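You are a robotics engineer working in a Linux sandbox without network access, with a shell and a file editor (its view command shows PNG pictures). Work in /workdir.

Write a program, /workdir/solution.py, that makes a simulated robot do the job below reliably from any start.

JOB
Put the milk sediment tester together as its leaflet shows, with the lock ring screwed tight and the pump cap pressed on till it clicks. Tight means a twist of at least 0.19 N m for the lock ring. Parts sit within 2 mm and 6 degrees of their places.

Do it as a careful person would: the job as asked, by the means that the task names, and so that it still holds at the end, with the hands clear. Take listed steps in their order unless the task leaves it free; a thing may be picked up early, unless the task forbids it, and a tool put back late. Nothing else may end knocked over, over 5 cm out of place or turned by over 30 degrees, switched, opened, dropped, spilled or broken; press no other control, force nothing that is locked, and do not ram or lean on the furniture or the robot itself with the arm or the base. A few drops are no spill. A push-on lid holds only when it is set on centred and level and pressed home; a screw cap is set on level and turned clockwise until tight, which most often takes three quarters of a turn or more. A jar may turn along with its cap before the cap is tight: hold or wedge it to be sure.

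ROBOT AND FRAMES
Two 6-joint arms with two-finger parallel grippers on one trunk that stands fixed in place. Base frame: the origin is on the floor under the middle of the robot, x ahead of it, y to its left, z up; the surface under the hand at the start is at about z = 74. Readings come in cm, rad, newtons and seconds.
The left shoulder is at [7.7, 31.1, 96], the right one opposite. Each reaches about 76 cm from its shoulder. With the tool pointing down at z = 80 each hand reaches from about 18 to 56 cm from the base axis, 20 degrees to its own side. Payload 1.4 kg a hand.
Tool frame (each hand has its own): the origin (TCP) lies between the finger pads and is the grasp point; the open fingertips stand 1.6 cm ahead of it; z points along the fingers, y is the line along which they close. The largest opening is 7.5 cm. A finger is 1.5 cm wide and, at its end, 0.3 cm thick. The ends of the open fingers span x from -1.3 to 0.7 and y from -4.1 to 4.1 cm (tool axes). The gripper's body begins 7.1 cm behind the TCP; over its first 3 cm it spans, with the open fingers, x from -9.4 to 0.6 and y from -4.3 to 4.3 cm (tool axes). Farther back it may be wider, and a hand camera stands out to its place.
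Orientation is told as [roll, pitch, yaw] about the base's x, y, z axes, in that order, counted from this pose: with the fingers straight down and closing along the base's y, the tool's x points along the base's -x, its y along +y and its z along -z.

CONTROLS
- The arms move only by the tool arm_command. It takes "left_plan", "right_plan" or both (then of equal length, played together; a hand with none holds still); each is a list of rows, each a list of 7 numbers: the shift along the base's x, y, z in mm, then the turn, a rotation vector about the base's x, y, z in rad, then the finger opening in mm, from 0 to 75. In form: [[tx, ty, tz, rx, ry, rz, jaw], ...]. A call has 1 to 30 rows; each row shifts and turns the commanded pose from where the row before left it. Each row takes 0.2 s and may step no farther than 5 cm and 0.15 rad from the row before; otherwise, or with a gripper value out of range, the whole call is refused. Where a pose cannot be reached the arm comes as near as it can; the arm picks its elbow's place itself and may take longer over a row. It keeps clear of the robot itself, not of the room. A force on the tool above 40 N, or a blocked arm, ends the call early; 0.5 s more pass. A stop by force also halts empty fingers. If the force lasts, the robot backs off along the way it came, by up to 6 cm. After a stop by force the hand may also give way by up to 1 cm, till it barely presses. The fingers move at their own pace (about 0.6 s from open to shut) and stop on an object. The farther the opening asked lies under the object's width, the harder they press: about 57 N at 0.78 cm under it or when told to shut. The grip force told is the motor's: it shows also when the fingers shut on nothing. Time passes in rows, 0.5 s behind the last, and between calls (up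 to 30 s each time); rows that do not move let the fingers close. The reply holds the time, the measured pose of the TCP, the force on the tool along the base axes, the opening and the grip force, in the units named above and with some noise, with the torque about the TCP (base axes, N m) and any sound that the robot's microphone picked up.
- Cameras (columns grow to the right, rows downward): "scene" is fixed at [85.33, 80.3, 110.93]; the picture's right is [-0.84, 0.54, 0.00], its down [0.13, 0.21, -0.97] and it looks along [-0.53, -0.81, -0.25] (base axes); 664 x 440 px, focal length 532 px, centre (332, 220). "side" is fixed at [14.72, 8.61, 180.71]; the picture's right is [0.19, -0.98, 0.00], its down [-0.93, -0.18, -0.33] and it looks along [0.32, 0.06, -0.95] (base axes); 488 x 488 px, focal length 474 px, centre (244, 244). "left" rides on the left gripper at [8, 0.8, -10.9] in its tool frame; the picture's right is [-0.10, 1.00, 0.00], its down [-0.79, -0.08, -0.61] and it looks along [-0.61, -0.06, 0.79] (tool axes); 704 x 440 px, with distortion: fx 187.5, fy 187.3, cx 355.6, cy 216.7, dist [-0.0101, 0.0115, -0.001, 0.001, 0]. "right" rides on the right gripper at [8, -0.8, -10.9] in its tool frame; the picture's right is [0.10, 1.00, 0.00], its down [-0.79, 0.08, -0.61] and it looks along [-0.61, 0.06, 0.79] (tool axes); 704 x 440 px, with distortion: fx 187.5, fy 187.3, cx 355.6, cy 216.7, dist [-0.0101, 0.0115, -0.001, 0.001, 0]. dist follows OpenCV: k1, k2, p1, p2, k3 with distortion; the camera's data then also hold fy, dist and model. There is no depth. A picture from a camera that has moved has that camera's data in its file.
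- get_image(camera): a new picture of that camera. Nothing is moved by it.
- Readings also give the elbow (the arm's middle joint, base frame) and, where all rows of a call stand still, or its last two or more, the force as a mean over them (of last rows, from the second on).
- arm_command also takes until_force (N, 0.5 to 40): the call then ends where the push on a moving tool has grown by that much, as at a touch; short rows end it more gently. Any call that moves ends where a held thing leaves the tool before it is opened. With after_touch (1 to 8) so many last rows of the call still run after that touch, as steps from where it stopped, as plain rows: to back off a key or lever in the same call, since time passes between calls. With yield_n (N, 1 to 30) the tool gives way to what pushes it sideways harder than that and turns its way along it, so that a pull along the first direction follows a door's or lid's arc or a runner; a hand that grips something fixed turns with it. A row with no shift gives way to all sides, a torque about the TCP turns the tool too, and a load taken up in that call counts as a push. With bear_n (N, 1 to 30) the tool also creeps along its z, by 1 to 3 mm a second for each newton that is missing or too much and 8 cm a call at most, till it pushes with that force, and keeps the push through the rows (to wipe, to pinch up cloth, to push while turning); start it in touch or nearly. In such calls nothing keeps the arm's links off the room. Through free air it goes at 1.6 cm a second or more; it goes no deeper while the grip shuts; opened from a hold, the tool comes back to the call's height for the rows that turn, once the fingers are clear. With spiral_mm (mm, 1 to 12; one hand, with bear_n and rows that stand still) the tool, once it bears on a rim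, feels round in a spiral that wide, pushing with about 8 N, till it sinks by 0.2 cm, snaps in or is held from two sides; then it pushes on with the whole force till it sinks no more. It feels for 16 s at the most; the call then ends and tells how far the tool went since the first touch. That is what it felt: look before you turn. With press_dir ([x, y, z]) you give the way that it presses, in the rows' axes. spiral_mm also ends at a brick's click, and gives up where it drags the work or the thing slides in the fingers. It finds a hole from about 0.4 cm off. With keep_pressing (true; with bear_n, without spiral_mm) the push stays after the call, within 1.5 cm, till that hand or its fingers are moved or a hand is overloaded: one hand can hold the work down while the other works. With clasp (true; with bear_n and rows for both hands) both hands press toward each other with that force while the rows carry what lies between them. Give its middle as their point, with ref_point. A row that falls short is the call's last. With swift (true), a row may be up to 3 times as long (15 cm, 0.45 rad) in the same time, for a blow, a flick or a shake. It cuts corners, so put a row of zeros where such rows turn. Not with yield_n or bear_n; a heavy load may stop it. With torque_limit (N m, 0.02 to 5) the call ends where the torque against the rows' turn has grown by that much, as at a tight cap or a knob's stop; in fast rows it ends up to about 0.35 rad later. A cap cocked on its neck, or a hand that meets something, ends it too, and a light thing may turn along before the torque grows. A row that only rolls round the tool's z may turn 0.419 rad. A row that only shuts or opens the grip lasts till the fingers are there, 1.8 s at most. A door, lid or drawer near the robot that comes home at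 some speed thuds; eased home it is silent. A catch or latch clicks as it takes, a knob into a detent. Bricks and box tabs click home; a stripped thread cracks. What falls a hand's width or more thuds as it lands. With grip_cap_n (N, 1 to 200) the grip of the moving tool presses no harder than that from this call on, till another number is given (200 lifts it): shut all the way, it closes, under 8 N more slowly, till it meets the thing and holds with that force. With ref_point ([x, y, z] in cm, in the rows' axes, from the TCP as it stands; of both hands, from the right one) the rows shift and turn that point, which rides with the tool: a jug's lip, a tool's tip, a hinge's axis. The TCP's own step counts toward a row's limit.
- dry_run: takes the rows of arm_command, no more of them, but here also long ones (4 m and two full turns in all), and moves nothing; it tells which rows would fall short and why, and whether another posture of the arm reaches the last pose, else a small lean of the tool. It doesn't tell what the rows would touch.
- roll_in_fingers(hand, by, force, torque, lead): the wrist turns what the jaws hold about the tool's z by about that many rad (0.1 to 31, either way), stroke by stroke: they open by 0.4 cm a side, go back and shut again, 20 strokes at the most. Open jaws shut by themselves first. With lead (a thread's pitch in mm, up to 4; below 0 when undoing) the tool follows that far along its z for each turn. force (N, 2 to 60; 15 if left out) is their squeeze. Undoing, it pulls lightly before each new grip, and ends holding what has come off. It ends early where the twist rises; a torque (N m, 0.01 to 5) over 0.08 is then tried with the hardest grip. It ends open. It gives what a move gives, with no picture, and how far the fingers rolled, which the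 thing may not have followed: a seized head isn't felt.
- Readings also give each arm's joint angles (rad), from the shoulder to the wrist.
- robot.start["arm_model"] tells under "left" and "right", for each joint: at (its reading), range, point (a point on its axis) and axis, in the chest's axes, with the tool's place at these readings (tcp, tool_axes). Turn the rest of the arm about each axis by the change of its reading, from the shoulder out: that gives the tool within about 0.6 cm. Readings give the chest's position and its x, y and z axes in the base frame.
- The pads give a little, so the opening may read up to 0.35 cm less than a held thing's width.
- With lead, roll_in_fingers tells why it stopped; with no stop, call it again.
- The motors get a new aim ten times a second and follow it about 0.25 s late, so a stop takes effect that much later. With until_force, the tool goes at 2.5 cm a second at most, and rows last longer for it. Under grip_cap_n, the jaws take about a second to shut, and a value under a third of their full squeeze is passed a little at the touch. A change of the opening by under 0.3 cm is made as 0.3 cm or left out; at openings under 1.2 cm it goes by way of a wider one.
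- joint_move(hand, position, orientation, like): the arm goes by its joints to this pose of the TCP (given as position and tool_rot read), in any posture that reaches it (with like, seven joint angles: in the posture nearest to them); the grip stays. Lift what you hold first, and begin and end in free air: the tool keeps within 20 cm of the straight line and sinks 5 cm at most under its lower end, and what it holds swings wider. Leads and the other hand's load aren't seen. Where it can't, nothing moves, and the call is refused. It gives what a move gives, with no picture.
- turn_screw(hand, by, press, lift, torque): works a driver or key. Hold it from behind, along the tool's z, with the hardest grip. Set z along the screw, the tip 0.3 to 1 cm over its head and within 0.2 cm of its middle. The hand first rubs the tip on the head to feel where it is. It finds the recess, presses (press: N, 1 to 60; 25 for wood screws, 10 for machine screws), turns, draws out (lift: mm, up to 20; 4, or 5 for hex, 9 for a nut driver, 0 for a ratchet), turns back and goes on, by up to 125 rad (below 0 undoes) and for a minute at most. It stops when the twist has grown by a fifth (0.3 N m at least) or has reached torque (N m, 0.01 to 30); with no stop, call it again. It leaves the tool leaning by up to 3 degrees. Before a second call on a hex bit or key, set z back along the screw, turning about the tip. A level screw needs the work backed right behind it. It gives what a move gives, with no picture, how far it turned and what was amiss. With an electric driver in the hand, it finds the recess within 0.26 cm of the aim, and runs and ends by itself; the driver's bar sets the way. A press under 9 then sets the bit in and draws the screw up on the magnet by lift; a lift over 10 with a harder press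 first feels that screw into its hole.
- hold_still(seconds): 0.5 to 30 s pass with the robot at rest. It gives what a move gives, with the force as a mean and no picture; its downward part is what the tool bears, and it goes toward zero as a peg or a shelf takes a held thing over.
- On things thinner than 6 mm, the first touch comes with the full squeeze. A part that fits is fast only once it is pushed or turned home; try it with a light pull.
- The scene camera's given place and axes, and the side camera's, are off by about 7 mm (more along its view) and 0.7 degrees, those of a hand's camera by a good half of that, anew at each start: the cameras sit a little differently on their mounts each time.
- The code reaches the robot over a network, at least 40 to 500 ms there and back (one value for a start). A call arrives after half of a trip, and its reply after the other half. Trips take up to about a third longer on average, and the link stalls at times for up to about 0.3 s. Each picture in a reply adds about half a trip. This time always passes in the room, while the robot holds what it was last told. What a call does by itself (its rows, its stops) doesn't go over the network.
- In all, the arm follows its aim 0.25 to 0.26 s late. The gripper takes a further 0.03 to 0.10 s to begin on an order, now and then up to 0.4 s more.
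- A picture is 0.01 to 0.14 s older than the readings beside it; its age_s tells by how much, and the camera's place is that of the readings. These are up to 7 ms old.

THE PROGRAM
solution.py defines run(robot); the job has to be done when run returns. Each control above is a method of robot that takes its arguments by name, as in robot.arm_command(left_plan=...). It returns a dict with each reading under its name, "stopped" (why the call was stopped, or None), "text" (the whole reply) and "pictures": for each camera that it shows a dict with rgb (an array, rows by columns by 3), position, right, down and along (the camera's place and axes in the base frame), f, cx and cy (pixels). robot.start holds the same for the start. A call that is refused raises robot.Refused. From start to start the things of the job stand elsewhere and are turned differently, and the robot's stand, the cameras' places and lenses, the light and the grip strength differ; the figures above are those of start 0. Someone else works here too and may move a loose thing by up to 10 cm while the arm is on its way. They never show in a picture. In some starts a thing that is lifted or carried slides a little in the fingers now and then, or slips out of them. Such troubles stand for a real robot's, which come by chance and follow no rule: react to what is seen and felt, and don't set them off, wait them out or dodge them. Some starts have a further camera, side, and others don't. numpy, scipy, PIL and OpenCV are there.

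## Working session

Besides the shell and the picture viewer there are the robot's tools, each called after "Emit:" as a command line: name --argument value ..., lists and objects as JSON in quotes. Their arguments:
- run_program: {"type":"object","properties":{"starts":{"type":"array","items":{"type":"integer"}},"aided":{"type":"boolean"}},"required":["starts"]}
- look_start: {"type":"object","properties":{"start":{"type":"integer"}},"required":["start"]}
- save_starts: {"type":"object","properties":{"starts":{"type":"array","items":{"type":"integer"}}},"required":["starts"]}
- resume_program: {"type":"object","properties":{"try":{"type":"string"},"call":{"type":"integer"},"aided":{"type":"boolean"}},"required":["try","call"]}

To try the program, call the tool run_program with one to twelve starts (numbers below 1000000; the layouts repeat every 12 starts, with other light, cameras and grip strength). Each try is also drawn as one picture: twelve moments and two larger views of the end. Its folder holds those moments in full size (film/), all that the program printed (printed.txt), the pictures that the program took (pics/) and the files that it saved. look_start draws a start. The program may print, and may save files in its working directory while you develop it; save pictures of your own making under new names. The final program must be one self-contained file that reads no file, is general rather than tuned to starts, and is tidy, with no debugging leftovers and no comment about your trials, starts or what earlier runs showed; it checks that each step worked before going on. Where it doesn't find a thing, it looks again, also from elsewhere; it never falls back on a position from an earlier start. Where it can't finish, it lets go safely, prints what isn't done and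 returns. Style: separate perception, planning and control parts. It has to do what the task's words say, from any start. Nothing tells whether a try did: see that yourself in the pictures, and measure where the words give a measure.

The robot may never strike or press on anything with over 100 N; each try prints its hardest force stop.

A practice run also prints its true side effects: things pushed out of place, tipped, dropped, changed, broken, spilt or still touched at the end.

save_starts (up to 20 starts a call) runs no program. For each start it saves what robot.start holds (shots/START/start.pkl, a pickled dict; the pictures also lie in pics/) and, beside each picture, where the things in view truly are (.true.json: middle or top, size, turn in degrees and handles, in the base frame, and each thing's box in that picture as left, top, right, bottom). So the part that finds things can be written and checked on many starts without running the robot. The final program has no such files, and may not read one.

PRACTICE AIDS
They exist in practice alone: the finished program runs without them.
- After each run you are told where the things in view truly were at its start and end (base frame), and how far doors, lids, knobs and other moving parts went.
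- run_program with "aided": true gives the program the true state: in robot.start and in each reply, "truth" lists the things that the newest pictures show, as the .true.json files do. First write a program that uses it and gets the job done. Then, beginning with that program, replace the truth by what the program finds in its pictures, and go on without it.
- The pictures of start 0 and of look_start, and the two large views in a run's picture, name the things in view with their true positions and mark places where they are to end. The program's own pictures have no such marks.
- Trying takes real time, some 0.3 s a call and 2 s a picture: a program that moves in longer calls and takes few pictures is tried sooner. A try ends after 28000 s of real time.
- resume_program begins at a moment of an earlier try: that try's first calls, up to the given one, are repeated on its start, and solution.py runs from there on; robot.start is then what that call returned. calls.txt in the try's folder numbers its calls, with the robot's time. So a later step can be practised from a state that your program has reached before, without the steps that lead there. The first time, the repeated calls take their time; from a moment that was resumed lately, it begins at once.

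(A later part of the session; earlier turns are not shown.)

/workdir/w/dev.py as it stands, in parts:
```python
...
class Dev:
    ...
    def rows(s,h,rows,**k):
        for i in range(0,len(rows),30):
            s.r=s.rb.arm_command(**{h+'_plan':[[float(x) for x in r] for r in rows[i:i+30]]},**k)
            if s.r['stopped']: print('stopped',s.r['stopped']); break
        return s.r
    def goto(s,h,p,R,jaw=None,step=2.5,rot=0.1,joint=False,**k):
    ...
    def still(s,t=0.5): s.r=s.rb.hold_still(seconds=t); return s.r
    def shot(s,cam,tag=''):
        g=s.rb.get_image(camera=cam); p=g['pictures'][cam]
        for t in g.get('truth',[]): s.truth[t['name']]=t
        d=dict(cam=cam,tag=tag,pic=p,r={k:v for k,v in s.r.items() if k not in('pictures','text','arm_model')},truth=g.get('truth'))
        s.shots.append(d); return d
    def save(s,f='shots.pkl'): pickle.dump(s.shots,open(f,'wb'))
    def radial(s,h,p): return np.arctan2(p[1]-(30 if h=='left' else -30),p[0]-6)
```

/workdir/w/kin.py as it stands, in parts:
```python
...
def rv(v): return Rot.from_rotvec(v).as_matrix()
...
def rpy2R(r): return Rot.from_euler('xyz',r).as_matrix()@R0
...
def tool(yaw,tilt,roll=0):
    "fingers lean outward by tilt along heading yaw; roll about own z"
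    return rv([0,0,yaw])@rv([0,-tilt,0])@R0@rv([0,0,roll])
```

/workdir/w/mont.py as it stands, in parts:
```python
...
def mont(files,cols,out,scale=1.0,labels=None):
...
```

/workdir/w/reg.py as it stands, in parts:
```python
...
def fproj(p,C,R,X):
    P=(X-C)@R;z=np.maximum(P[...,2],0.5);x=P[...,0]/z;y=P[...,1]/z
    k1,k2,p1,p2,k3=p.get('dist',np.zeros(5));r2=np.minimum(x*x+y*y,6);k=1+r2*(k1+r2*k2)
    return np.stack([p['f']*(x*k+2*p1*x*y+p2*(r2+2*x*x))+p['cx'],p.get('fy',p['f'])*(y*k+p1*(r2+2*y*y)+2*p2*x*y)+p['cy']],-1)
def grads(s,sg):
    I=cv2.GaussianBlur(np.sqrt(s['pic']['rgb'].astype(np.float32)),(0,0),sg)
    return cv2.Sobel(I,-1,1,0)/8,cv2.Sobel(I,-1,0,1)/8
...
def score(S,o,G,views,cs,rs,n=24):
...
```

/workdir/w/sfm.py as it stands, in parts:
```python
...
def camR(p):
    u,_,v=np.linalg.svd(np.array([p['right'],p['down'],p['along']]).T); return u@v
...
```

```bash
cd /workdir; cat > w/ortho.py <<'E'
import sys; sys.path.insert(0,'/workdir/w')
from reg import *; from mont import *
def plane_view(s,C,R,c,ex,ey,half,ppc,grid=1.0):
    "image of the plane through c; ex to right, ey up"
    hx,hy=(half,half) if np.isscalar(half) else half
    gx=np.arange(-hx,hx,1/ppc);gy=np.arange(-hy,hy,1/ppc)
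    X=np.array(c)+gx[None,:,None]*np.array(ex)-gy[:,None,None]*np.array(ey)
    uv=fproj(s['pic'],C,R,X).astype(np.float32)
    im=cv2.remap(s['pic']['rgb'][:,:,::-1].copy(),uv[...,0],uv[...,1],cv2.INTER_CUBIC)
    im=(255*(im/255.)**0.7).astype(np.uint8)
    if grid:
      for a in np.arange(-int(hx/grid),int(hx/grid)+1):
        for b in np.arange(-int(hy/grid),int(hy/grid)+1):
            cv2.circle(im,(int(round((a*grid+hx)*ppc)),int(round((b*grid+hy)*ppc))),2 if a%5==0 and b%5==0 else 1,(0,0,255) if a and b else (255,0,255),-1)
    return im
E
python3 -c "
import sys; sys.path.insert(0,'w')
from ortho import *
S=pickle.load(open('runs/004_start5/shots.pkl','rb'));o=pickle.load(open('runs/004_start5/reg.pkl','rb'))
G=[grads(s,1.0) for s in S]
c=np.array([51.5,-9.8,80.8]);g=np.arange(-2,2,.1);cs=c+np.stack(np.meshgrid(g,g,g),-1).reshape(-1,3)
V=[0,1,2,3,4,5,9,10,12,37]
for r in [1.4,1.5,1.6,2.1,2.2,2.3]:
    sc=score(S,o,G,V,cs,[r]);print(r,cs[sc.argmax()],sc.max())
ims=[plane_view(S[i],o['C'][i],o['R'][i],[51,-10,z],[0,-1,0],[1,0,0],11,30) for i,z in [(1,74.5),(9,74.5),(37,74.5),(1,78),(9,78),(37,78)]]
mont(ims,3,'w/a.png')
"
```

```text
1.4 [ 51.7 -10.   81.1] 1.4751472881603263
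1.5 [ 51.9 -10.   81. ] 1.844678735453605
1.6 [ 52. -10.  81.] 2.0566654580280916
2.1 [ 51.8 -10.   80.7] 1.413260936073393
2.2 [ 52.9 -10.1  80.3] 1.2744316401780125
2.3 [ 51.9 -10.   81.1] 1.5293300937090561
```

View /workdir/w/a.png

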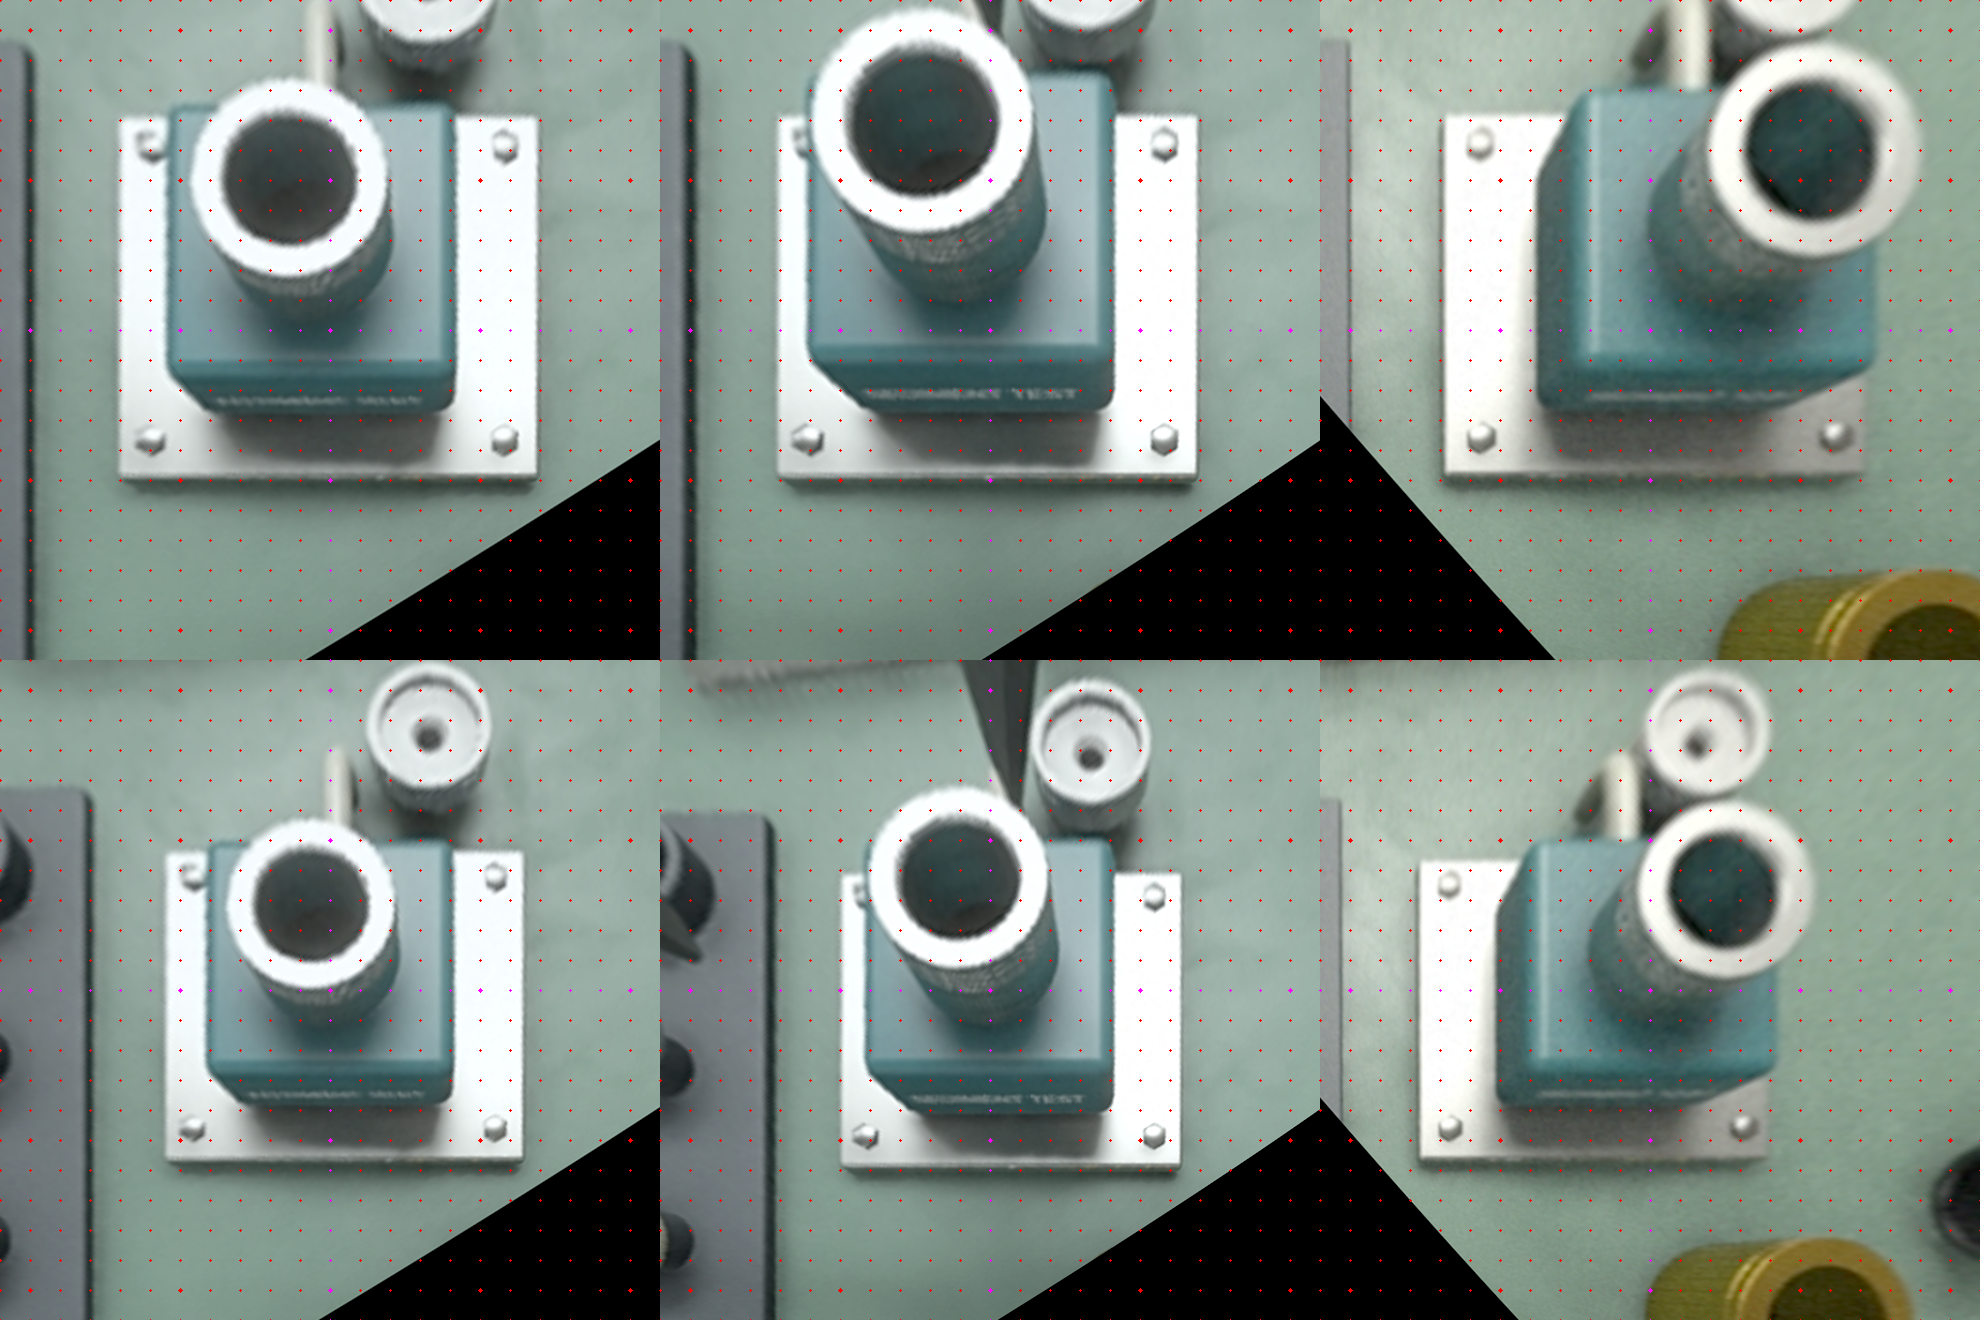

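```bash
cd /workdir; cat > solution.py <<'E'
import sys; sys.path.insert(0,'/workdir/w')
from dev import *
D=np.radians
def run(robot):
    d=Dev(robot)
    d.goto('right',[40,-8,98],tool(0,0),joint=True)
    d.goto('left',[42,14,100],tool(D(-70),D(50)),joint=True)
    d.goto('left',[42,6,101],tool(D(-80),D(55)),joint=True)
    for yaw in (0,45,90,130,-45,-80):
        d.goto('right',[42,-10,98],tool(D(yaw),0),joint=True);d.still();d.shot('left','hand')
    d.goto('right',[42,-10,98],tool(0,0),joint=True)
    d.goto('left',[42,5,96],tool(D(-80),D(60)),joint=True)
    for yaw,jaw in ((0,75),(0,35),(90,35),(90,0)):
        d.goto('right',[42,-5,98],tool(D(yaw),0),jaw=jaw,joint=True);d.still(1);d.shot('left','hand');d.shot('right','fing')
    d.goto('right',[42,-10,98],tool(D(40),D(0)),jaw=75,joint=True)
    d.goto('right',[42,-10,100],tool(D(70),D(60)),joint=True);d.still();d.shot('left','hand');d.shot('right','hand')
    d.shot('scene');d.shot('side')
    for jaw in (65,55,45,35,25,15):
        d.rows('right',[[0,0,0,0,0,0,jaw]]);d.shot('right','fing')
    d.save()
E
```

```text
(no output)
```

Emit:
run_program --starts '[5]'

```text
start 5: the program ran to its end; ended at 62 s after 50 calls; force stops 0; side effects: none; picture: runs/005_start5/film.png
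truly, at the start (base frame, cm): drain insert middle [61.4, -13.3, 75.1], turned 22.0 degrees; sieve disc middle [50.4, 4.3, 76.7], turned -92.0 degrees; seal ring middle [53.7, 13.7, 74.7], turned 133.0 degrees; filter pad middle [42.8, 4.2, 76.4], turned -89.0 degrees; tester barrel middle [54.9, -35.5, 79.0], turned -140.0 degrees; lock ring middle [39.8, -15.3, 76.2], turned 7.0 degrees; pump cap middle [44.7, -28.2, 76.4], turned 99.0 degrees; test sample middle [39.0, 41.0, 78.0], turned -90.0 degrees; test sample middle [39.0, 33.5, 78.0], turned -90.0 degrees; test sample middle [39.0, 48.5, 78.0], turned -90.0 degrees; test sample middle [46.5, 41.0, 78.0], turned -90.0 degrees; test sample middle [46.5, 33.5, 78.0], turned -90.0 degrees; test sample middle [46.5, 48.5, 78.0], turned -90.0 degrees; test sample middle [54.0, 33.5, 78.0], turned -90.0 degrees; test sample middle [54.0, 48.5, 78.0], turned -90.0 degrees; clamp knob middle [46.0, -52.5, 75.1], turned -90.0 degrees
truly, at the end (base frame, cm): drain insert middle [61.4, -13.3, 75.1], turned 22.0 degrees; sieve disc middle [50.4, 4.3, 76.7], turned -92.0 degrees; seal ring middle [53.7, 13.7, 74.7], turned 133.0 degrees; filter pad middle [42.8, 4.2, 76.4], turned -89.0 degrees; tester barrel middle [54.9, -35.5, 79.0], turned -140.0 degrees; lock ring middle [39.8, -15.3, 76.2], turned 7.0 degrees; pump cap middle [44.7, -28.2, 76.4], turned 99.0 degrees; test sample middle [39.0, 33.5, 78.0], turned -90.0 degrees; test sample middle [46.5, 33.5, 78.0], turned -90.0 degrees; test sample middle [54.0, 33.5, 78.0], turned -90.0 degrees; test sample middle [39.0, 41.0, 78.0], turned -90.0 degrees; test sample middle [46.5, 41.0, 78.0], turned -90.0 degrees; leaflet middle [78.3, -16.3, 87.3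], turned -82.0 degrees; test sample middle [61.5, 41.0, 78.0], turned -90.0 degrees
unreach [40. -8. 98.] 2.015760544220247
unreach [ 42. -10.  98.] 3.7753532582464304
unreach [ 42. -10.  98.] 4.862936747476633
unreach [ 42. -10.  98.] 0.8274380624487856
unreach [ 42. -10.  98.] 3.775353258246365
unreach [42. -5. 98.] 5.701611139598283
unreach [42. -5. 98.] 5.822706411187629
unreach [42. -5. 98.] 9.533484773298104
unreach [42. -5. 98.] 9.533484773298104
unreach [ 42. -10.  98.] 5.17072563697738
```

```bash
cd /workdir; cat > solution.py <<'E'
import sys; sys.path.insert(0,'/workdir/w')
from dev import *
D=np.radians
def run(robot):
    d=Dev(robot)
    d.goto('right',[36,-12,92],tool(0,0),joint=True)
    d.goto('left',[36,14,100],tool(D(-70),D(50)),joint=True)
    d.goto('left',[36,4,96],tool(D(-85),D(55)),joint=True)
    for yaw in (0,45,90,130,-45,-80):
        d.goto('right',[36,-12,92],tool(D(yaw),0),joint=True);d.still();d.shot('left','hand')
    d.goto('right',[36,-12,92],tool(0,0),joint=True)
    d.goto('left',[36,1,92],tool(D(-85),D(60)),joint=True)
    for yaw,jaw in ((0,75),(0,35),(-60,35),(-60,0)):
        d.goto('right',[36,-8,92],tool(D(yaw),0),jaw=jaw,joint=True);d.still(1);d.shot('left','hand');d.shot('right','fing')
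    d.goto('right',[36,-12,92],tool(D(0),D(0)),jaw=75,joint=True)
    d.goto('right',[36,-12,94],tool(D(70),D(60)),joint=True);d.still();d.shot('left','hand');d.shot('right','hand')
    d.shot('scene');d.shot('side')
    for jaw in (65,55,45,35,25,15):
        d.rows('right',[[0,0,0,0,0,0,jaw]]);d.shot('right','fing')
    d.save()
E
```

```text
(no output)
```

Emit:
run_program --starts '[5]' --aided true

```text
start 5: the program ran to its end; ended at 79 s after 59 calls; force stops 0; side effects: none; picture: runs/006_start5/film.png
truly, at the start (base frame, cm): drain insert middle [61.4, -13.3, 75.1], turned 22.0 degrees; sieve disc middle [50.4, 4.3, 76.7], turned -92.0 degrees; seal ring middle [53.7, 13.7, 74.7], turned 133.0 degrees; filter pad middle [42.8, 4.2, 76.4], turned -89.0 degrees; tester barrel middle [54.9, -35.5, 79.0], turned -140.0 degrees; lock ring middle [39.8, -15.3, 76.2], turned 7.0 degrees; pump cap middle [44.7, -28.2, 76.4], turned 99.0 degrees; test sample middle [39.0, 41.0, 78.0], turned -90.0 degrees; test sample middle [39.0, 33.5, 78.0], turned -90.0 degrees; test sample middle [39.0, 48.5, 78.0], turned -90.0 degrees; test sample middle [46.5, 41.0, 78.0], turned -90.0 degrees; test sample middle [46.5, 33.5, 78.0], turned -90.0 degrees; test sample middle [46.5, 48.5, 78.0], turned -90.0 degrees; test sample middle [54.0, 33.5, 78.0], turned -90.0 degrees; test sample middle [54.0, 48.5, 78.0], turned -90.0 degrees; clamp knob middle [46.0, -52.5, 75.1], turned -90.0 degrees
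truly, at the end (base frame, cm): drain insert middle [61.4, -13.3, 75.1], turned 22.0 degrees; sieve disc middle [50.4, 4.3, 76.7], turned -92.0 degrees; seal ring middle [53.7, 13.7, 74.7], turned 133.0 degrees; filter pad middle [42.8, 4.2, 76.4], turned -89.0 degrees; tester barrel middle [54.9, -35.5, 79.0], turned -140.0 degrees; lock ring middle [39.8, -15.3, 76.2], turned 7.0 degrees; pump cap middle [44.7, -28.2, 76.4], turned 99.0 degrees; test sample middle [39.0, 33.5, 78.0], turned -90.0 degrees; test sample middle [46.5, 33.5, 78.0], turned -90.0 degrees; test sample middle [54.0, 33.5, 78.0], turned -90.0 degrees; test sample middle [39.0, 41.0, 78.0], turned -90.0 degrees; test sample middle [46.5, 41.0, 78.0], turned -90.0 degrees; leaflet middle [78.3, -16.3, 87.3], turned -82.0 degrees
```

```bash
cd /workdir; python3 -c "
import sys; sys.path.insert(0,'w')
from ortho import *
S=pickle.load(open('runs/006_start5/shots.pkl','rb'));K_=pickle.load(open('runs/004_start5/reg.pkl','rb'))
print([(i,s['cam'],s['tag']) for i,s in enumerate(S)])
idx=[0,1,2,3,4,5,6,8,10,12,14,16]
mont([(255*(S[i]['pic']['rgb'][::-1,::-1,::-1]/255.)**0.6).astype(np.uint8) for i in idx],3,'w/a.png',0.95,idx)
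"
```

```text
[(0, 'left', 'hand'), (1, 'left', 'hand'), (2, 'left', 'hand'), (3, 'left', 'hand'), (4, 'left', 'hand'), (5, 'left', 'hand'), (6, 'left', 'hand'), (7, 'right', 'fing'), (8, 'left', 'hand'), (9, 'right', 'fing'), (10, 'left', 'hand'), (11, 'right', 'fing'), (12, 'left', 'hand'), (13, 'right', 'fing'), (14, 'left', 'hand'), (15, 'right', 'hand'), (16, 'scene', ''), (17, 'side', ''), (18, 'right', 'fing'), (19, 'right', 'fing'), (20, 'right', 'fing'), (21, 'right', 'fing'), (22, 'right', 'fing'), (23, 'right', 'fing')]
```

View /workdir/w/a.png

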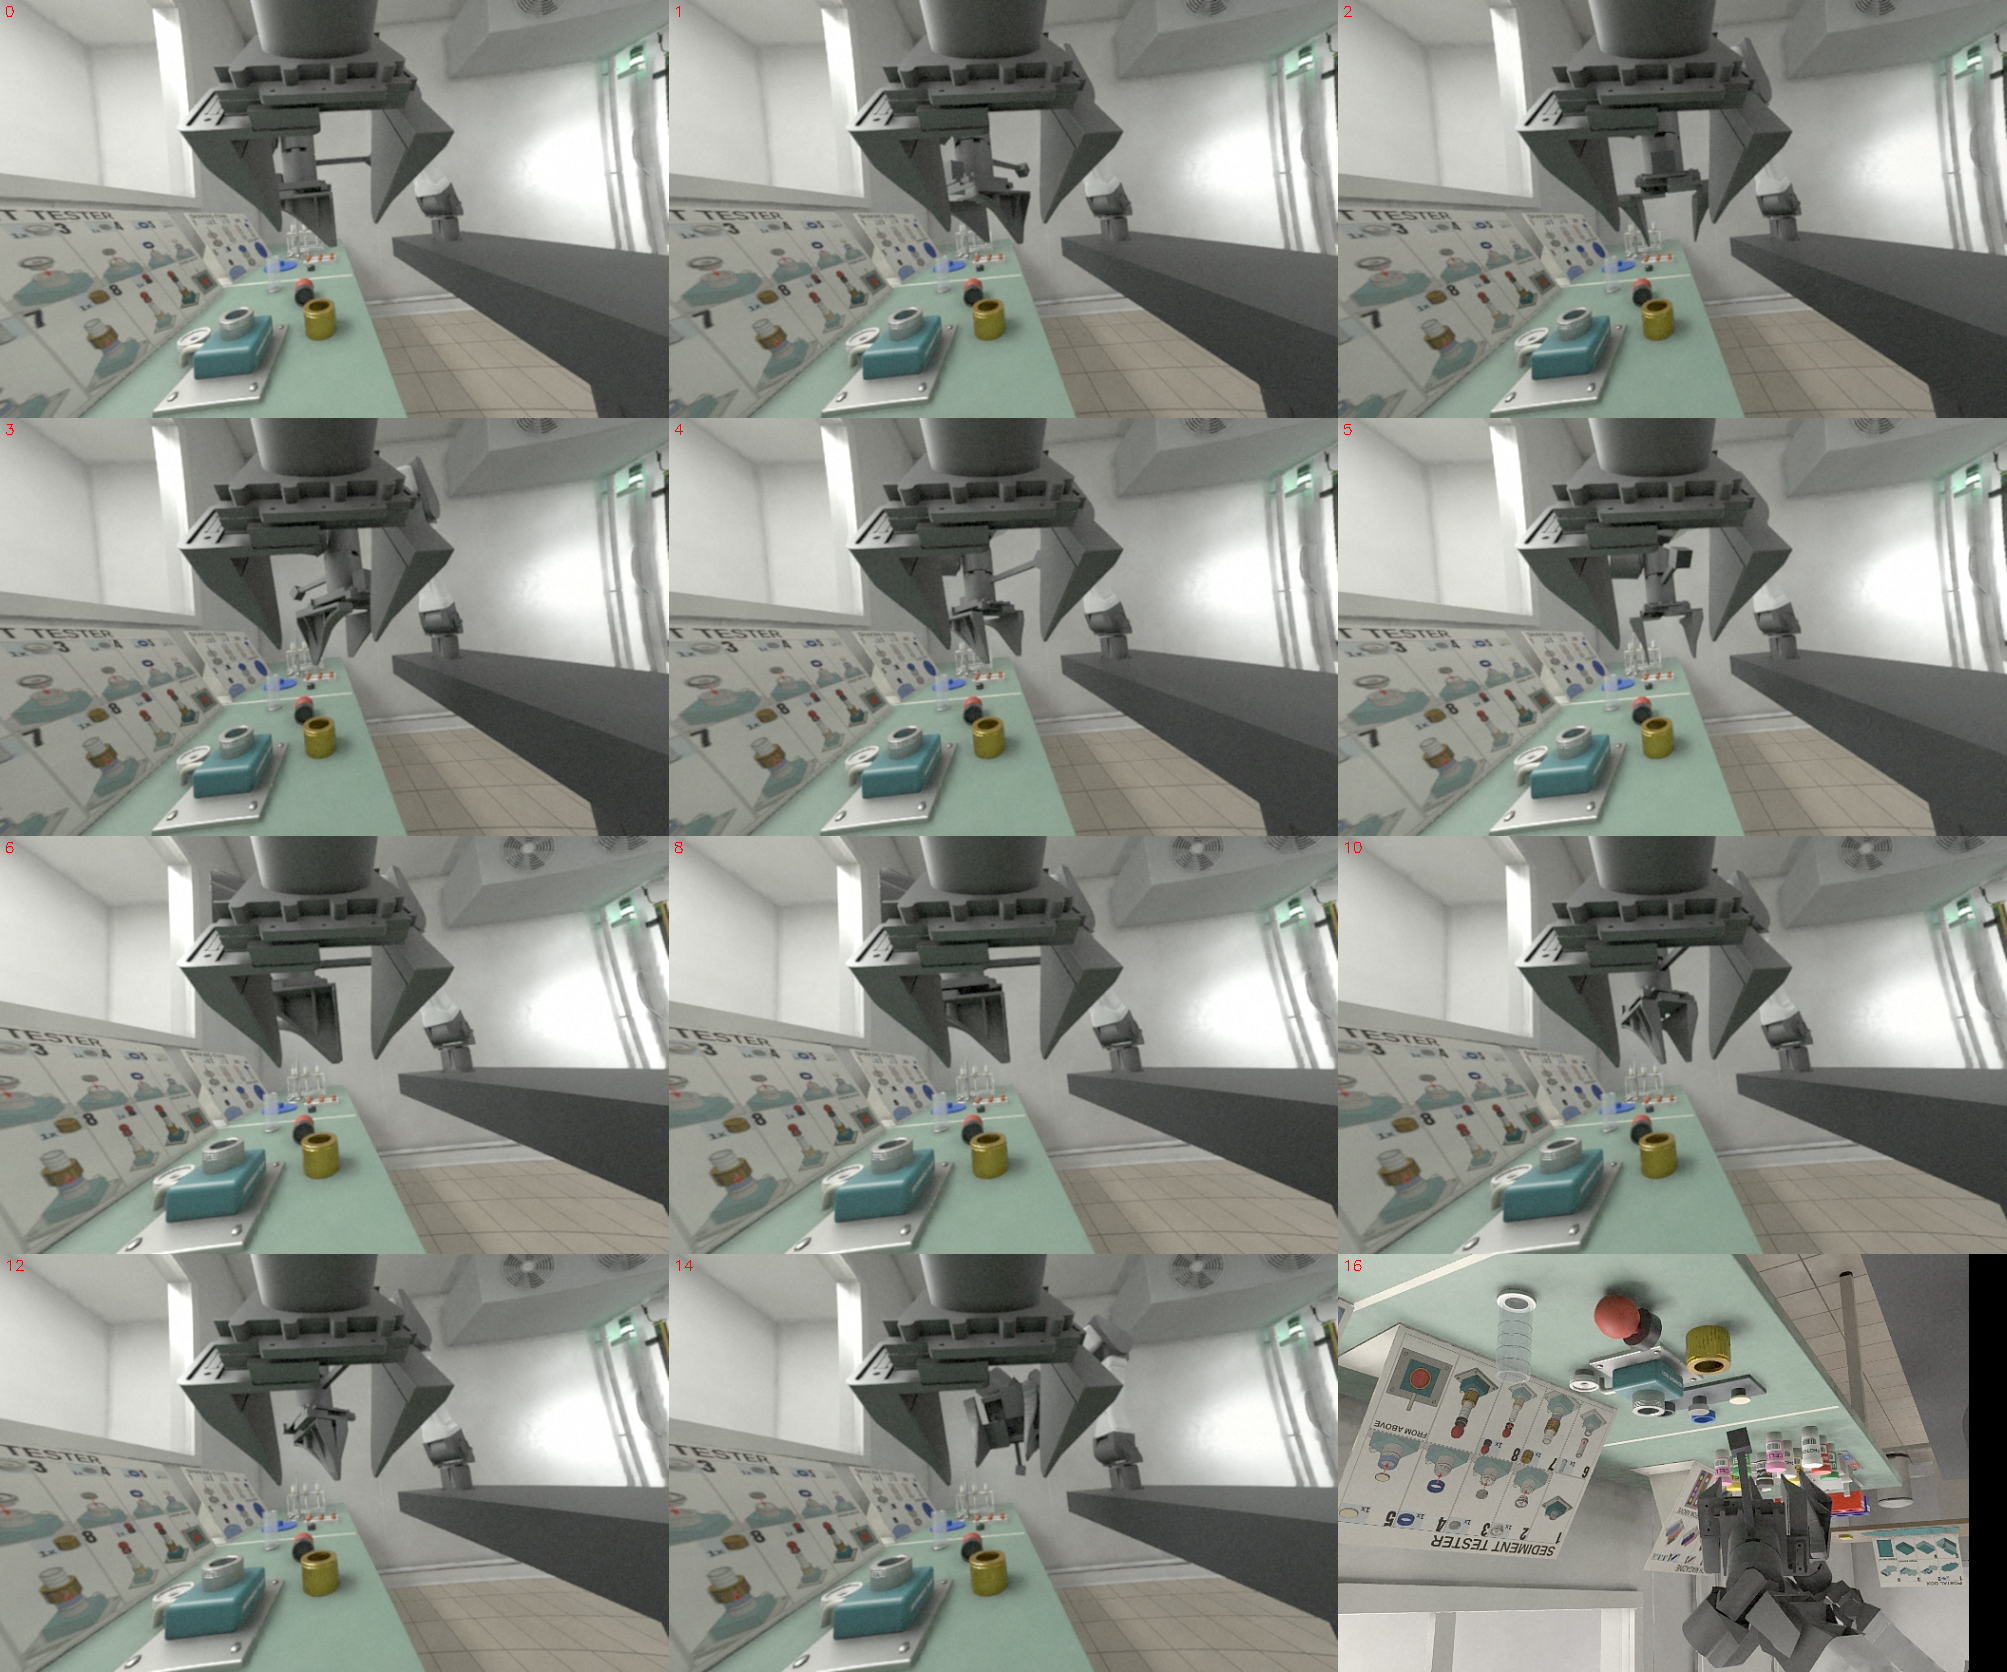

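```bash
cd /workdir; python3 -c "
import sys; sys.path.insert(0,'w')
from ortho import *
ims=[]
for st,h,y in [(7,'right',-3.9),(4,'left',3.9),(1,'right',-3.9),(8,'left',3.9)]:
    s=pickle.load(open(f'shots/{st}/start.pkl','rb'));p=s['pictures']['scene'];R=rpy2R(s[h+'_tool_rot']);c=np.array(s[h+'_position'])+R@[0,y,-10]
    im=plane_view(dict(pic=p),p['position'],camR(p),c,R[:,0],-R[:,2],(14,14),34);ims.append((255*(im/255.)**0.7).astype(np.uint8))
mont(ims,2,'w/a.png')
"
```

```text
(no output)
```

View /workdir/w/a.png

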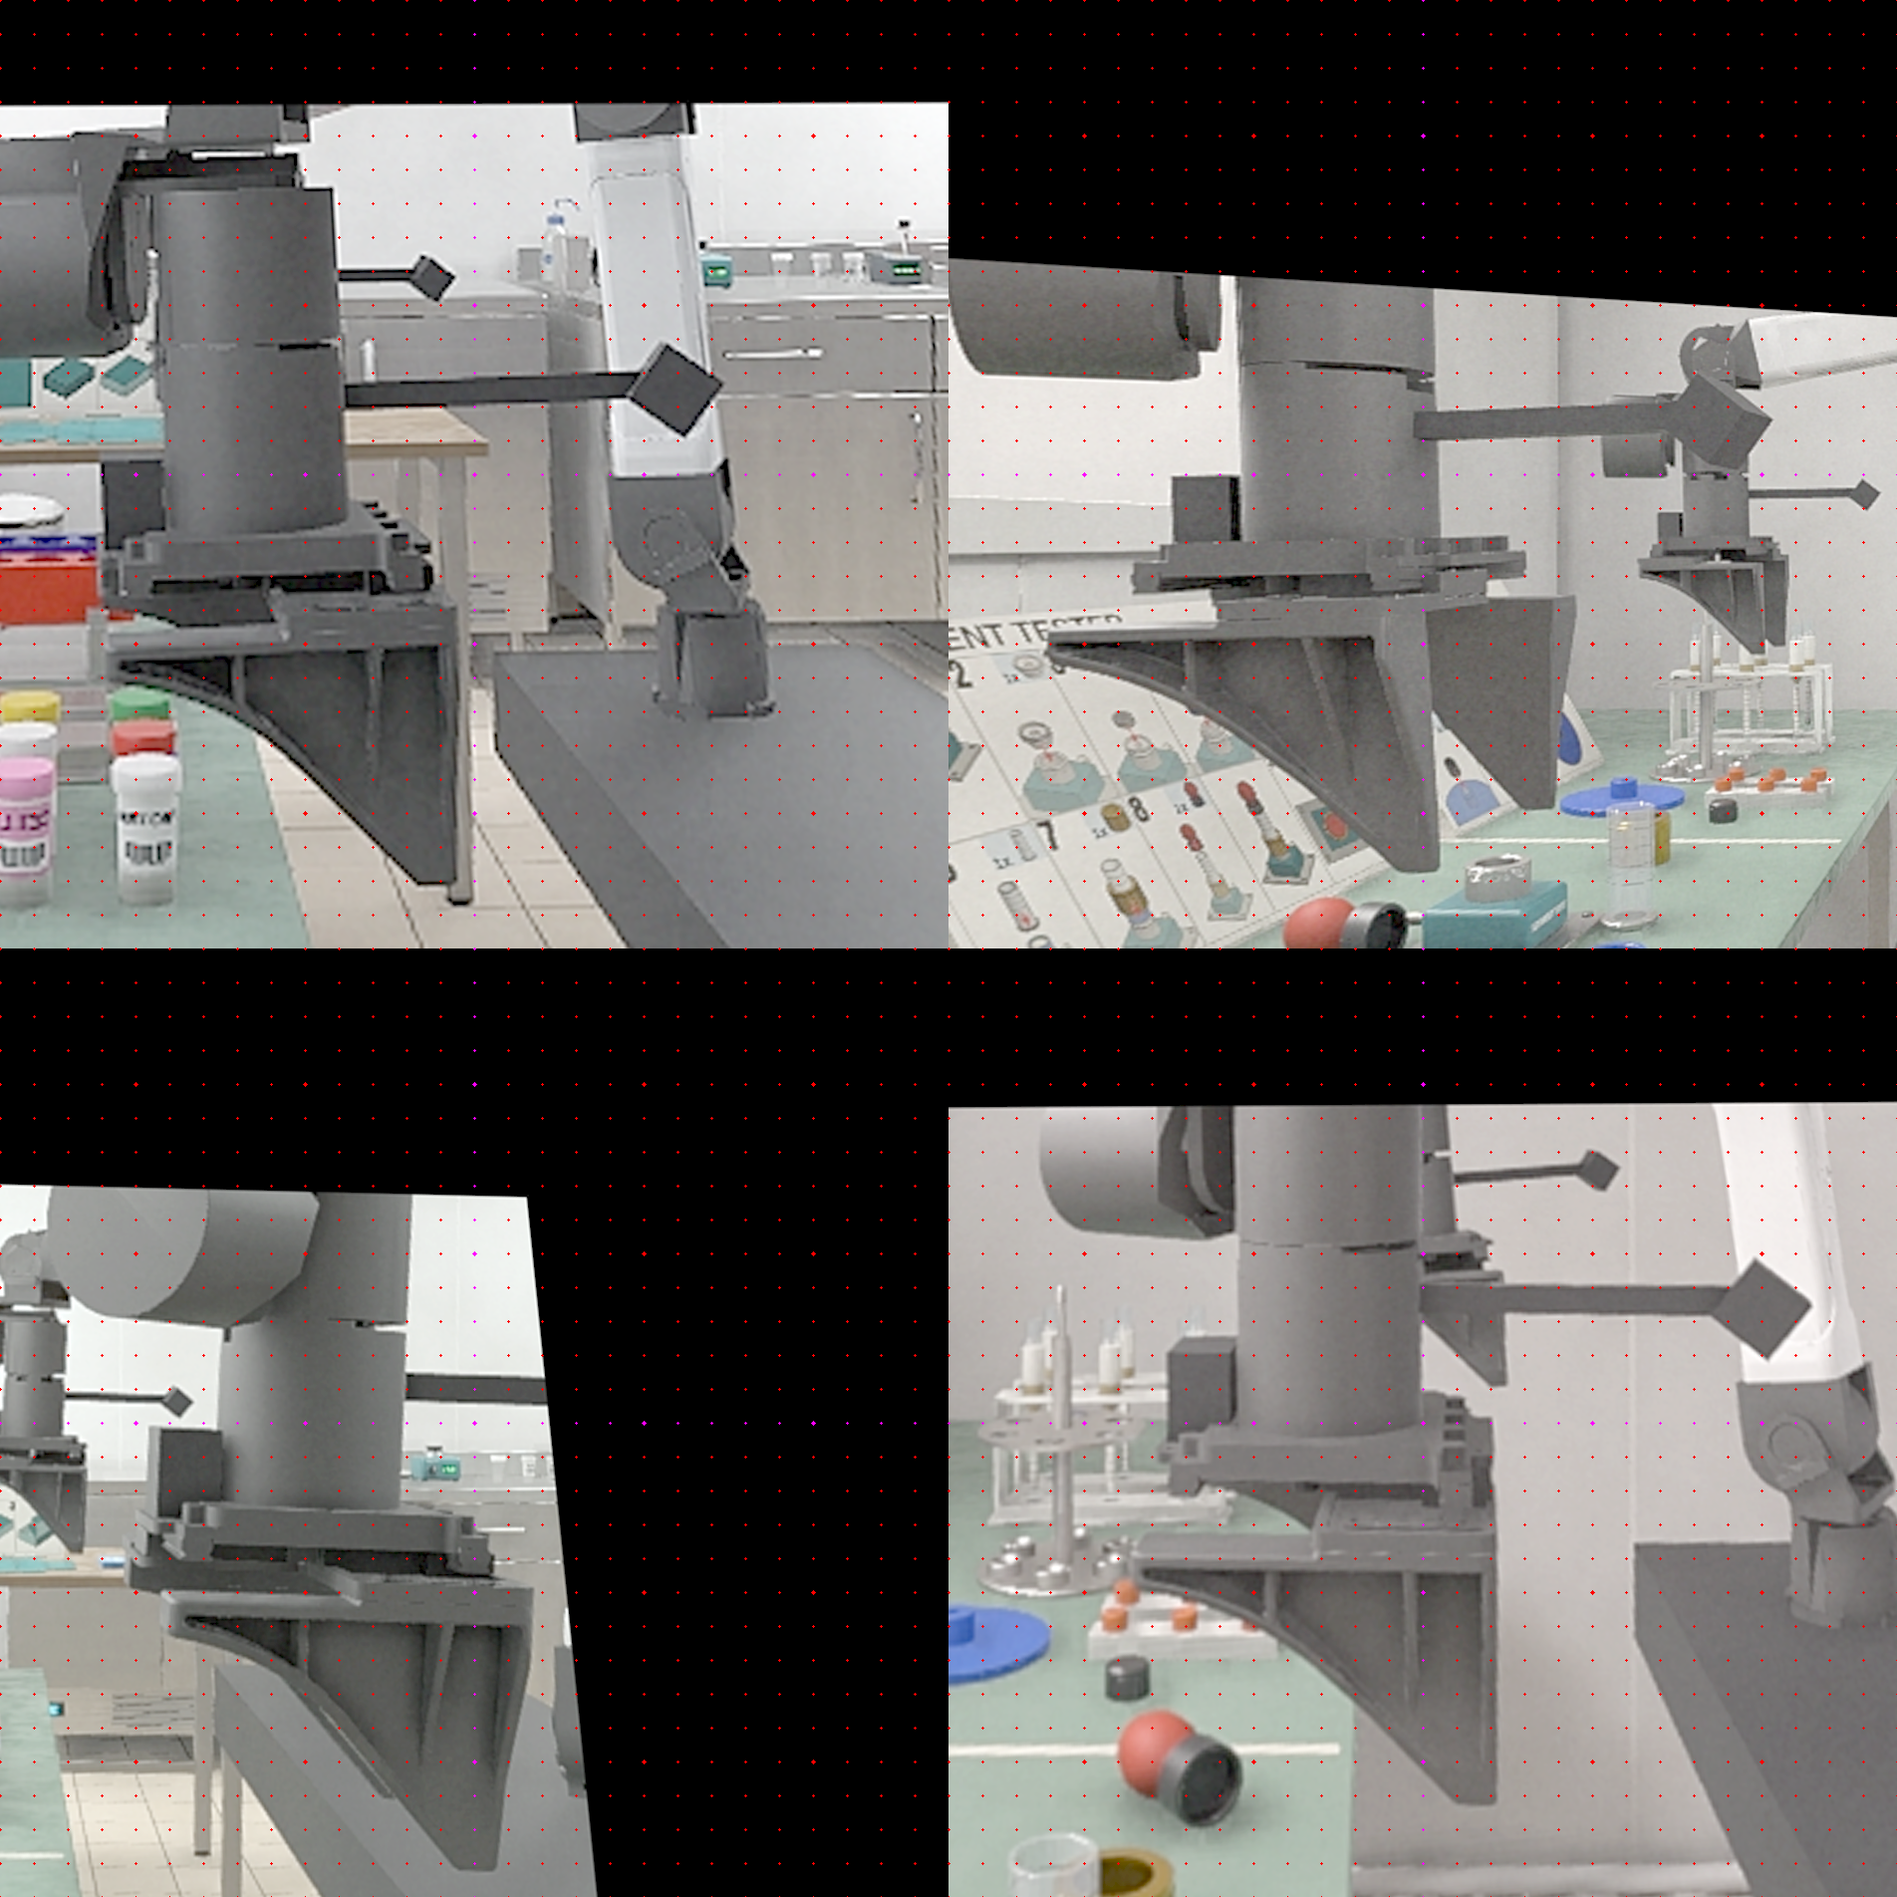

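```bash
cd /workdir; python3 -c "
import sys; sys.path.insert(0,'w')
from ortho import *
S=pickle.load(open('runs/006_start5/shots.pkl','rb'));S4=pickle.load(open('runs/004_start5/shots.pkl','rb'))
ims=[]
for s in (S4[7],S[21],S[6],S4[27]):
    h=s['cam'];R=rpy2R(s['r'][h+'_tool_rot']);c=np.array(s['r'][h+'_position'])+R@[0.6,0,-3];p=s['pic'];print(s['r'][h+'_opening'])
    im=plane_view(s,p['position'],camR(p),c,R[:,1],-R[:,2],(9,6),55);ims.append((255*(im/255.)**0.7).astype(np.uint8))
mont(ims,2,'w/a.png')
"
```

```text
7.5
3.5
7.5
7.5
```

View /workdir/w/a.png

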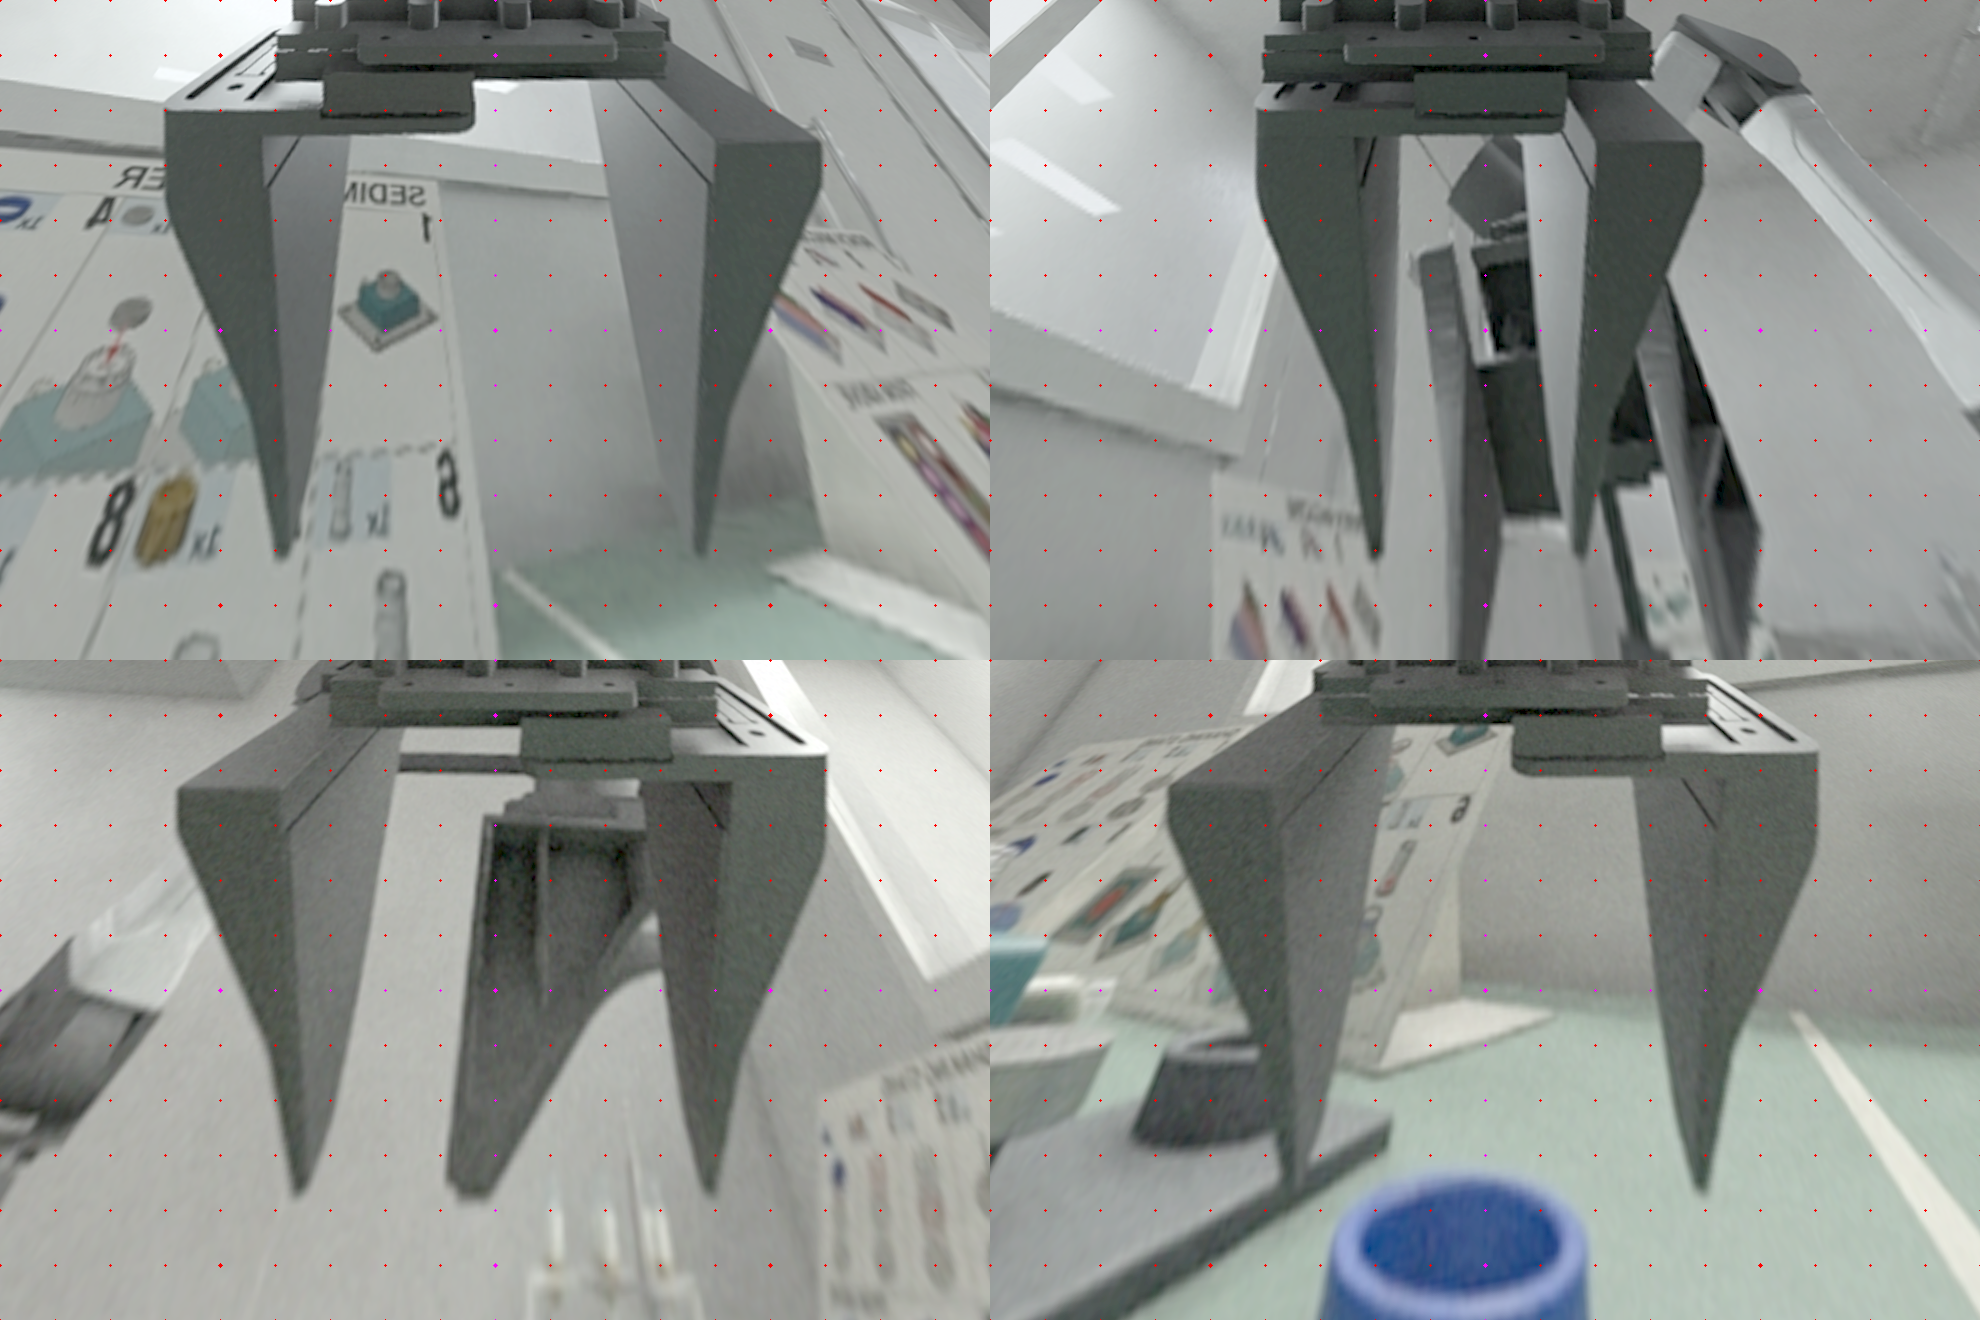

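```bash
cd /workdir; cat > solution.py <<'E'
import sys; sys.path.insert(0,'/workdir/w')
from dev import *
D=np.radians
OFF={'right':(np.array([-.2,-.18,-.3]),rv(D([.3,-.1,.4]))),'left':(np.array([0,.7,-.88]),rv(D([2.2,1.5,-1.8])))}
CAM=np.array([8,0,-10.9])
def run(robot):
    d=Dev(robot); T={k:np.array(v['centre']) for k,v in d.truth.items()}
    def go(h,p,R,**k): return d.goto(h,np.array(p)-OFF[h][0],OFF[h][1].T@R,**k)
    def job(h,n,cz,tilt,dy,w,cap):
        o='left' if h=='right' else 'right'; sg=1 if h=='right' else -1
        c=T[n].copy(); y=d.radial(h,c)+D(dy); R=tool(y,D(tilt)); c[2]=cz
        p=c-0.3*np.array([np.cos(y),np.sin(y),0])-R@[.6,0,1.6]
        go(h,p+[0,0,14],R,jaw=min(75,w+20),joint=True);go(h,p+[0,0,3],R);go(h,p,R,step=.7);go(h,p,R);d.still();d.shot(h,n+' pre')
        r=d.rows(h,[[0,0,0,0,0,0,0]]*3,grip_cap_n=cap);d.jaw[h]=0;r=d.still(1)
        print(n,r[h+'_opening'],r[h+'_finger_force']);d.shot(h,n+' grip')
        go(h,p+[0,0,3],R,step=1);go(h,p+[0,0,15],R);d.still();d.shot(h,n+' up');print(d.truth[n],d.r[h+'_opening'])
        P=np.array([42,-2*sg,95]);
        d.goto(h,P+[-3,-6*sg,0],tool(sg*D(50),D(tilt+10)),joint=True)
        Rv=tool(-sg*D(55),D(50));d.goto(o,np.array([43,7*sg,95 if n!='tester barrel' else 91])-Rv@CAM,Rv,jaw=10,joint=True)
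        for e in ((0,25,50,70) if n!='tester barrel' else (0,20,40)):
            d.goto(h,P+([0,0,0] if n!='tester barrel' else [-1,-4*np.sin(D(e))*1.5,4]),tool(sg*D(62),D(tilt+e)),joint=True);d.still();d.shot(o,n)
        d.goto(h,P+[-3,-6*sg,0],tool(sg*D(50),D(tilt+10)),joint=True)
        d.goto(o,[33,32*sg,98],tool(0,D(20)),joint=True)
        go(h,p+[0,0,15],R,joint=True);go(h,p+[0,0,2],R);go(h,p+[0,0,.05],R,step=.5);d.still()
        d.jaw[h]=min(75,w+20);d.rows(h,[[0,0,0,0,0,0,d.jaw[h]]]);go(h,p+[0,0,15],R);d.shot(h,n+' back');print(d.truth[n]);d.save()
    job('right','lock ring',76.5,15,0,58,15)
    job('right','drain insert',75.3,30,-35,45,8)
    job('right','tester barrel',81.5,25,0,40,10)
    job('left','seal ring',74.4,20,0,45,3)
    job('left','sieve disc',76.5,22,20,35,5)
    job('left','filter pad',76.2,20,0,34,3)
E
```

```text
(no output)
```

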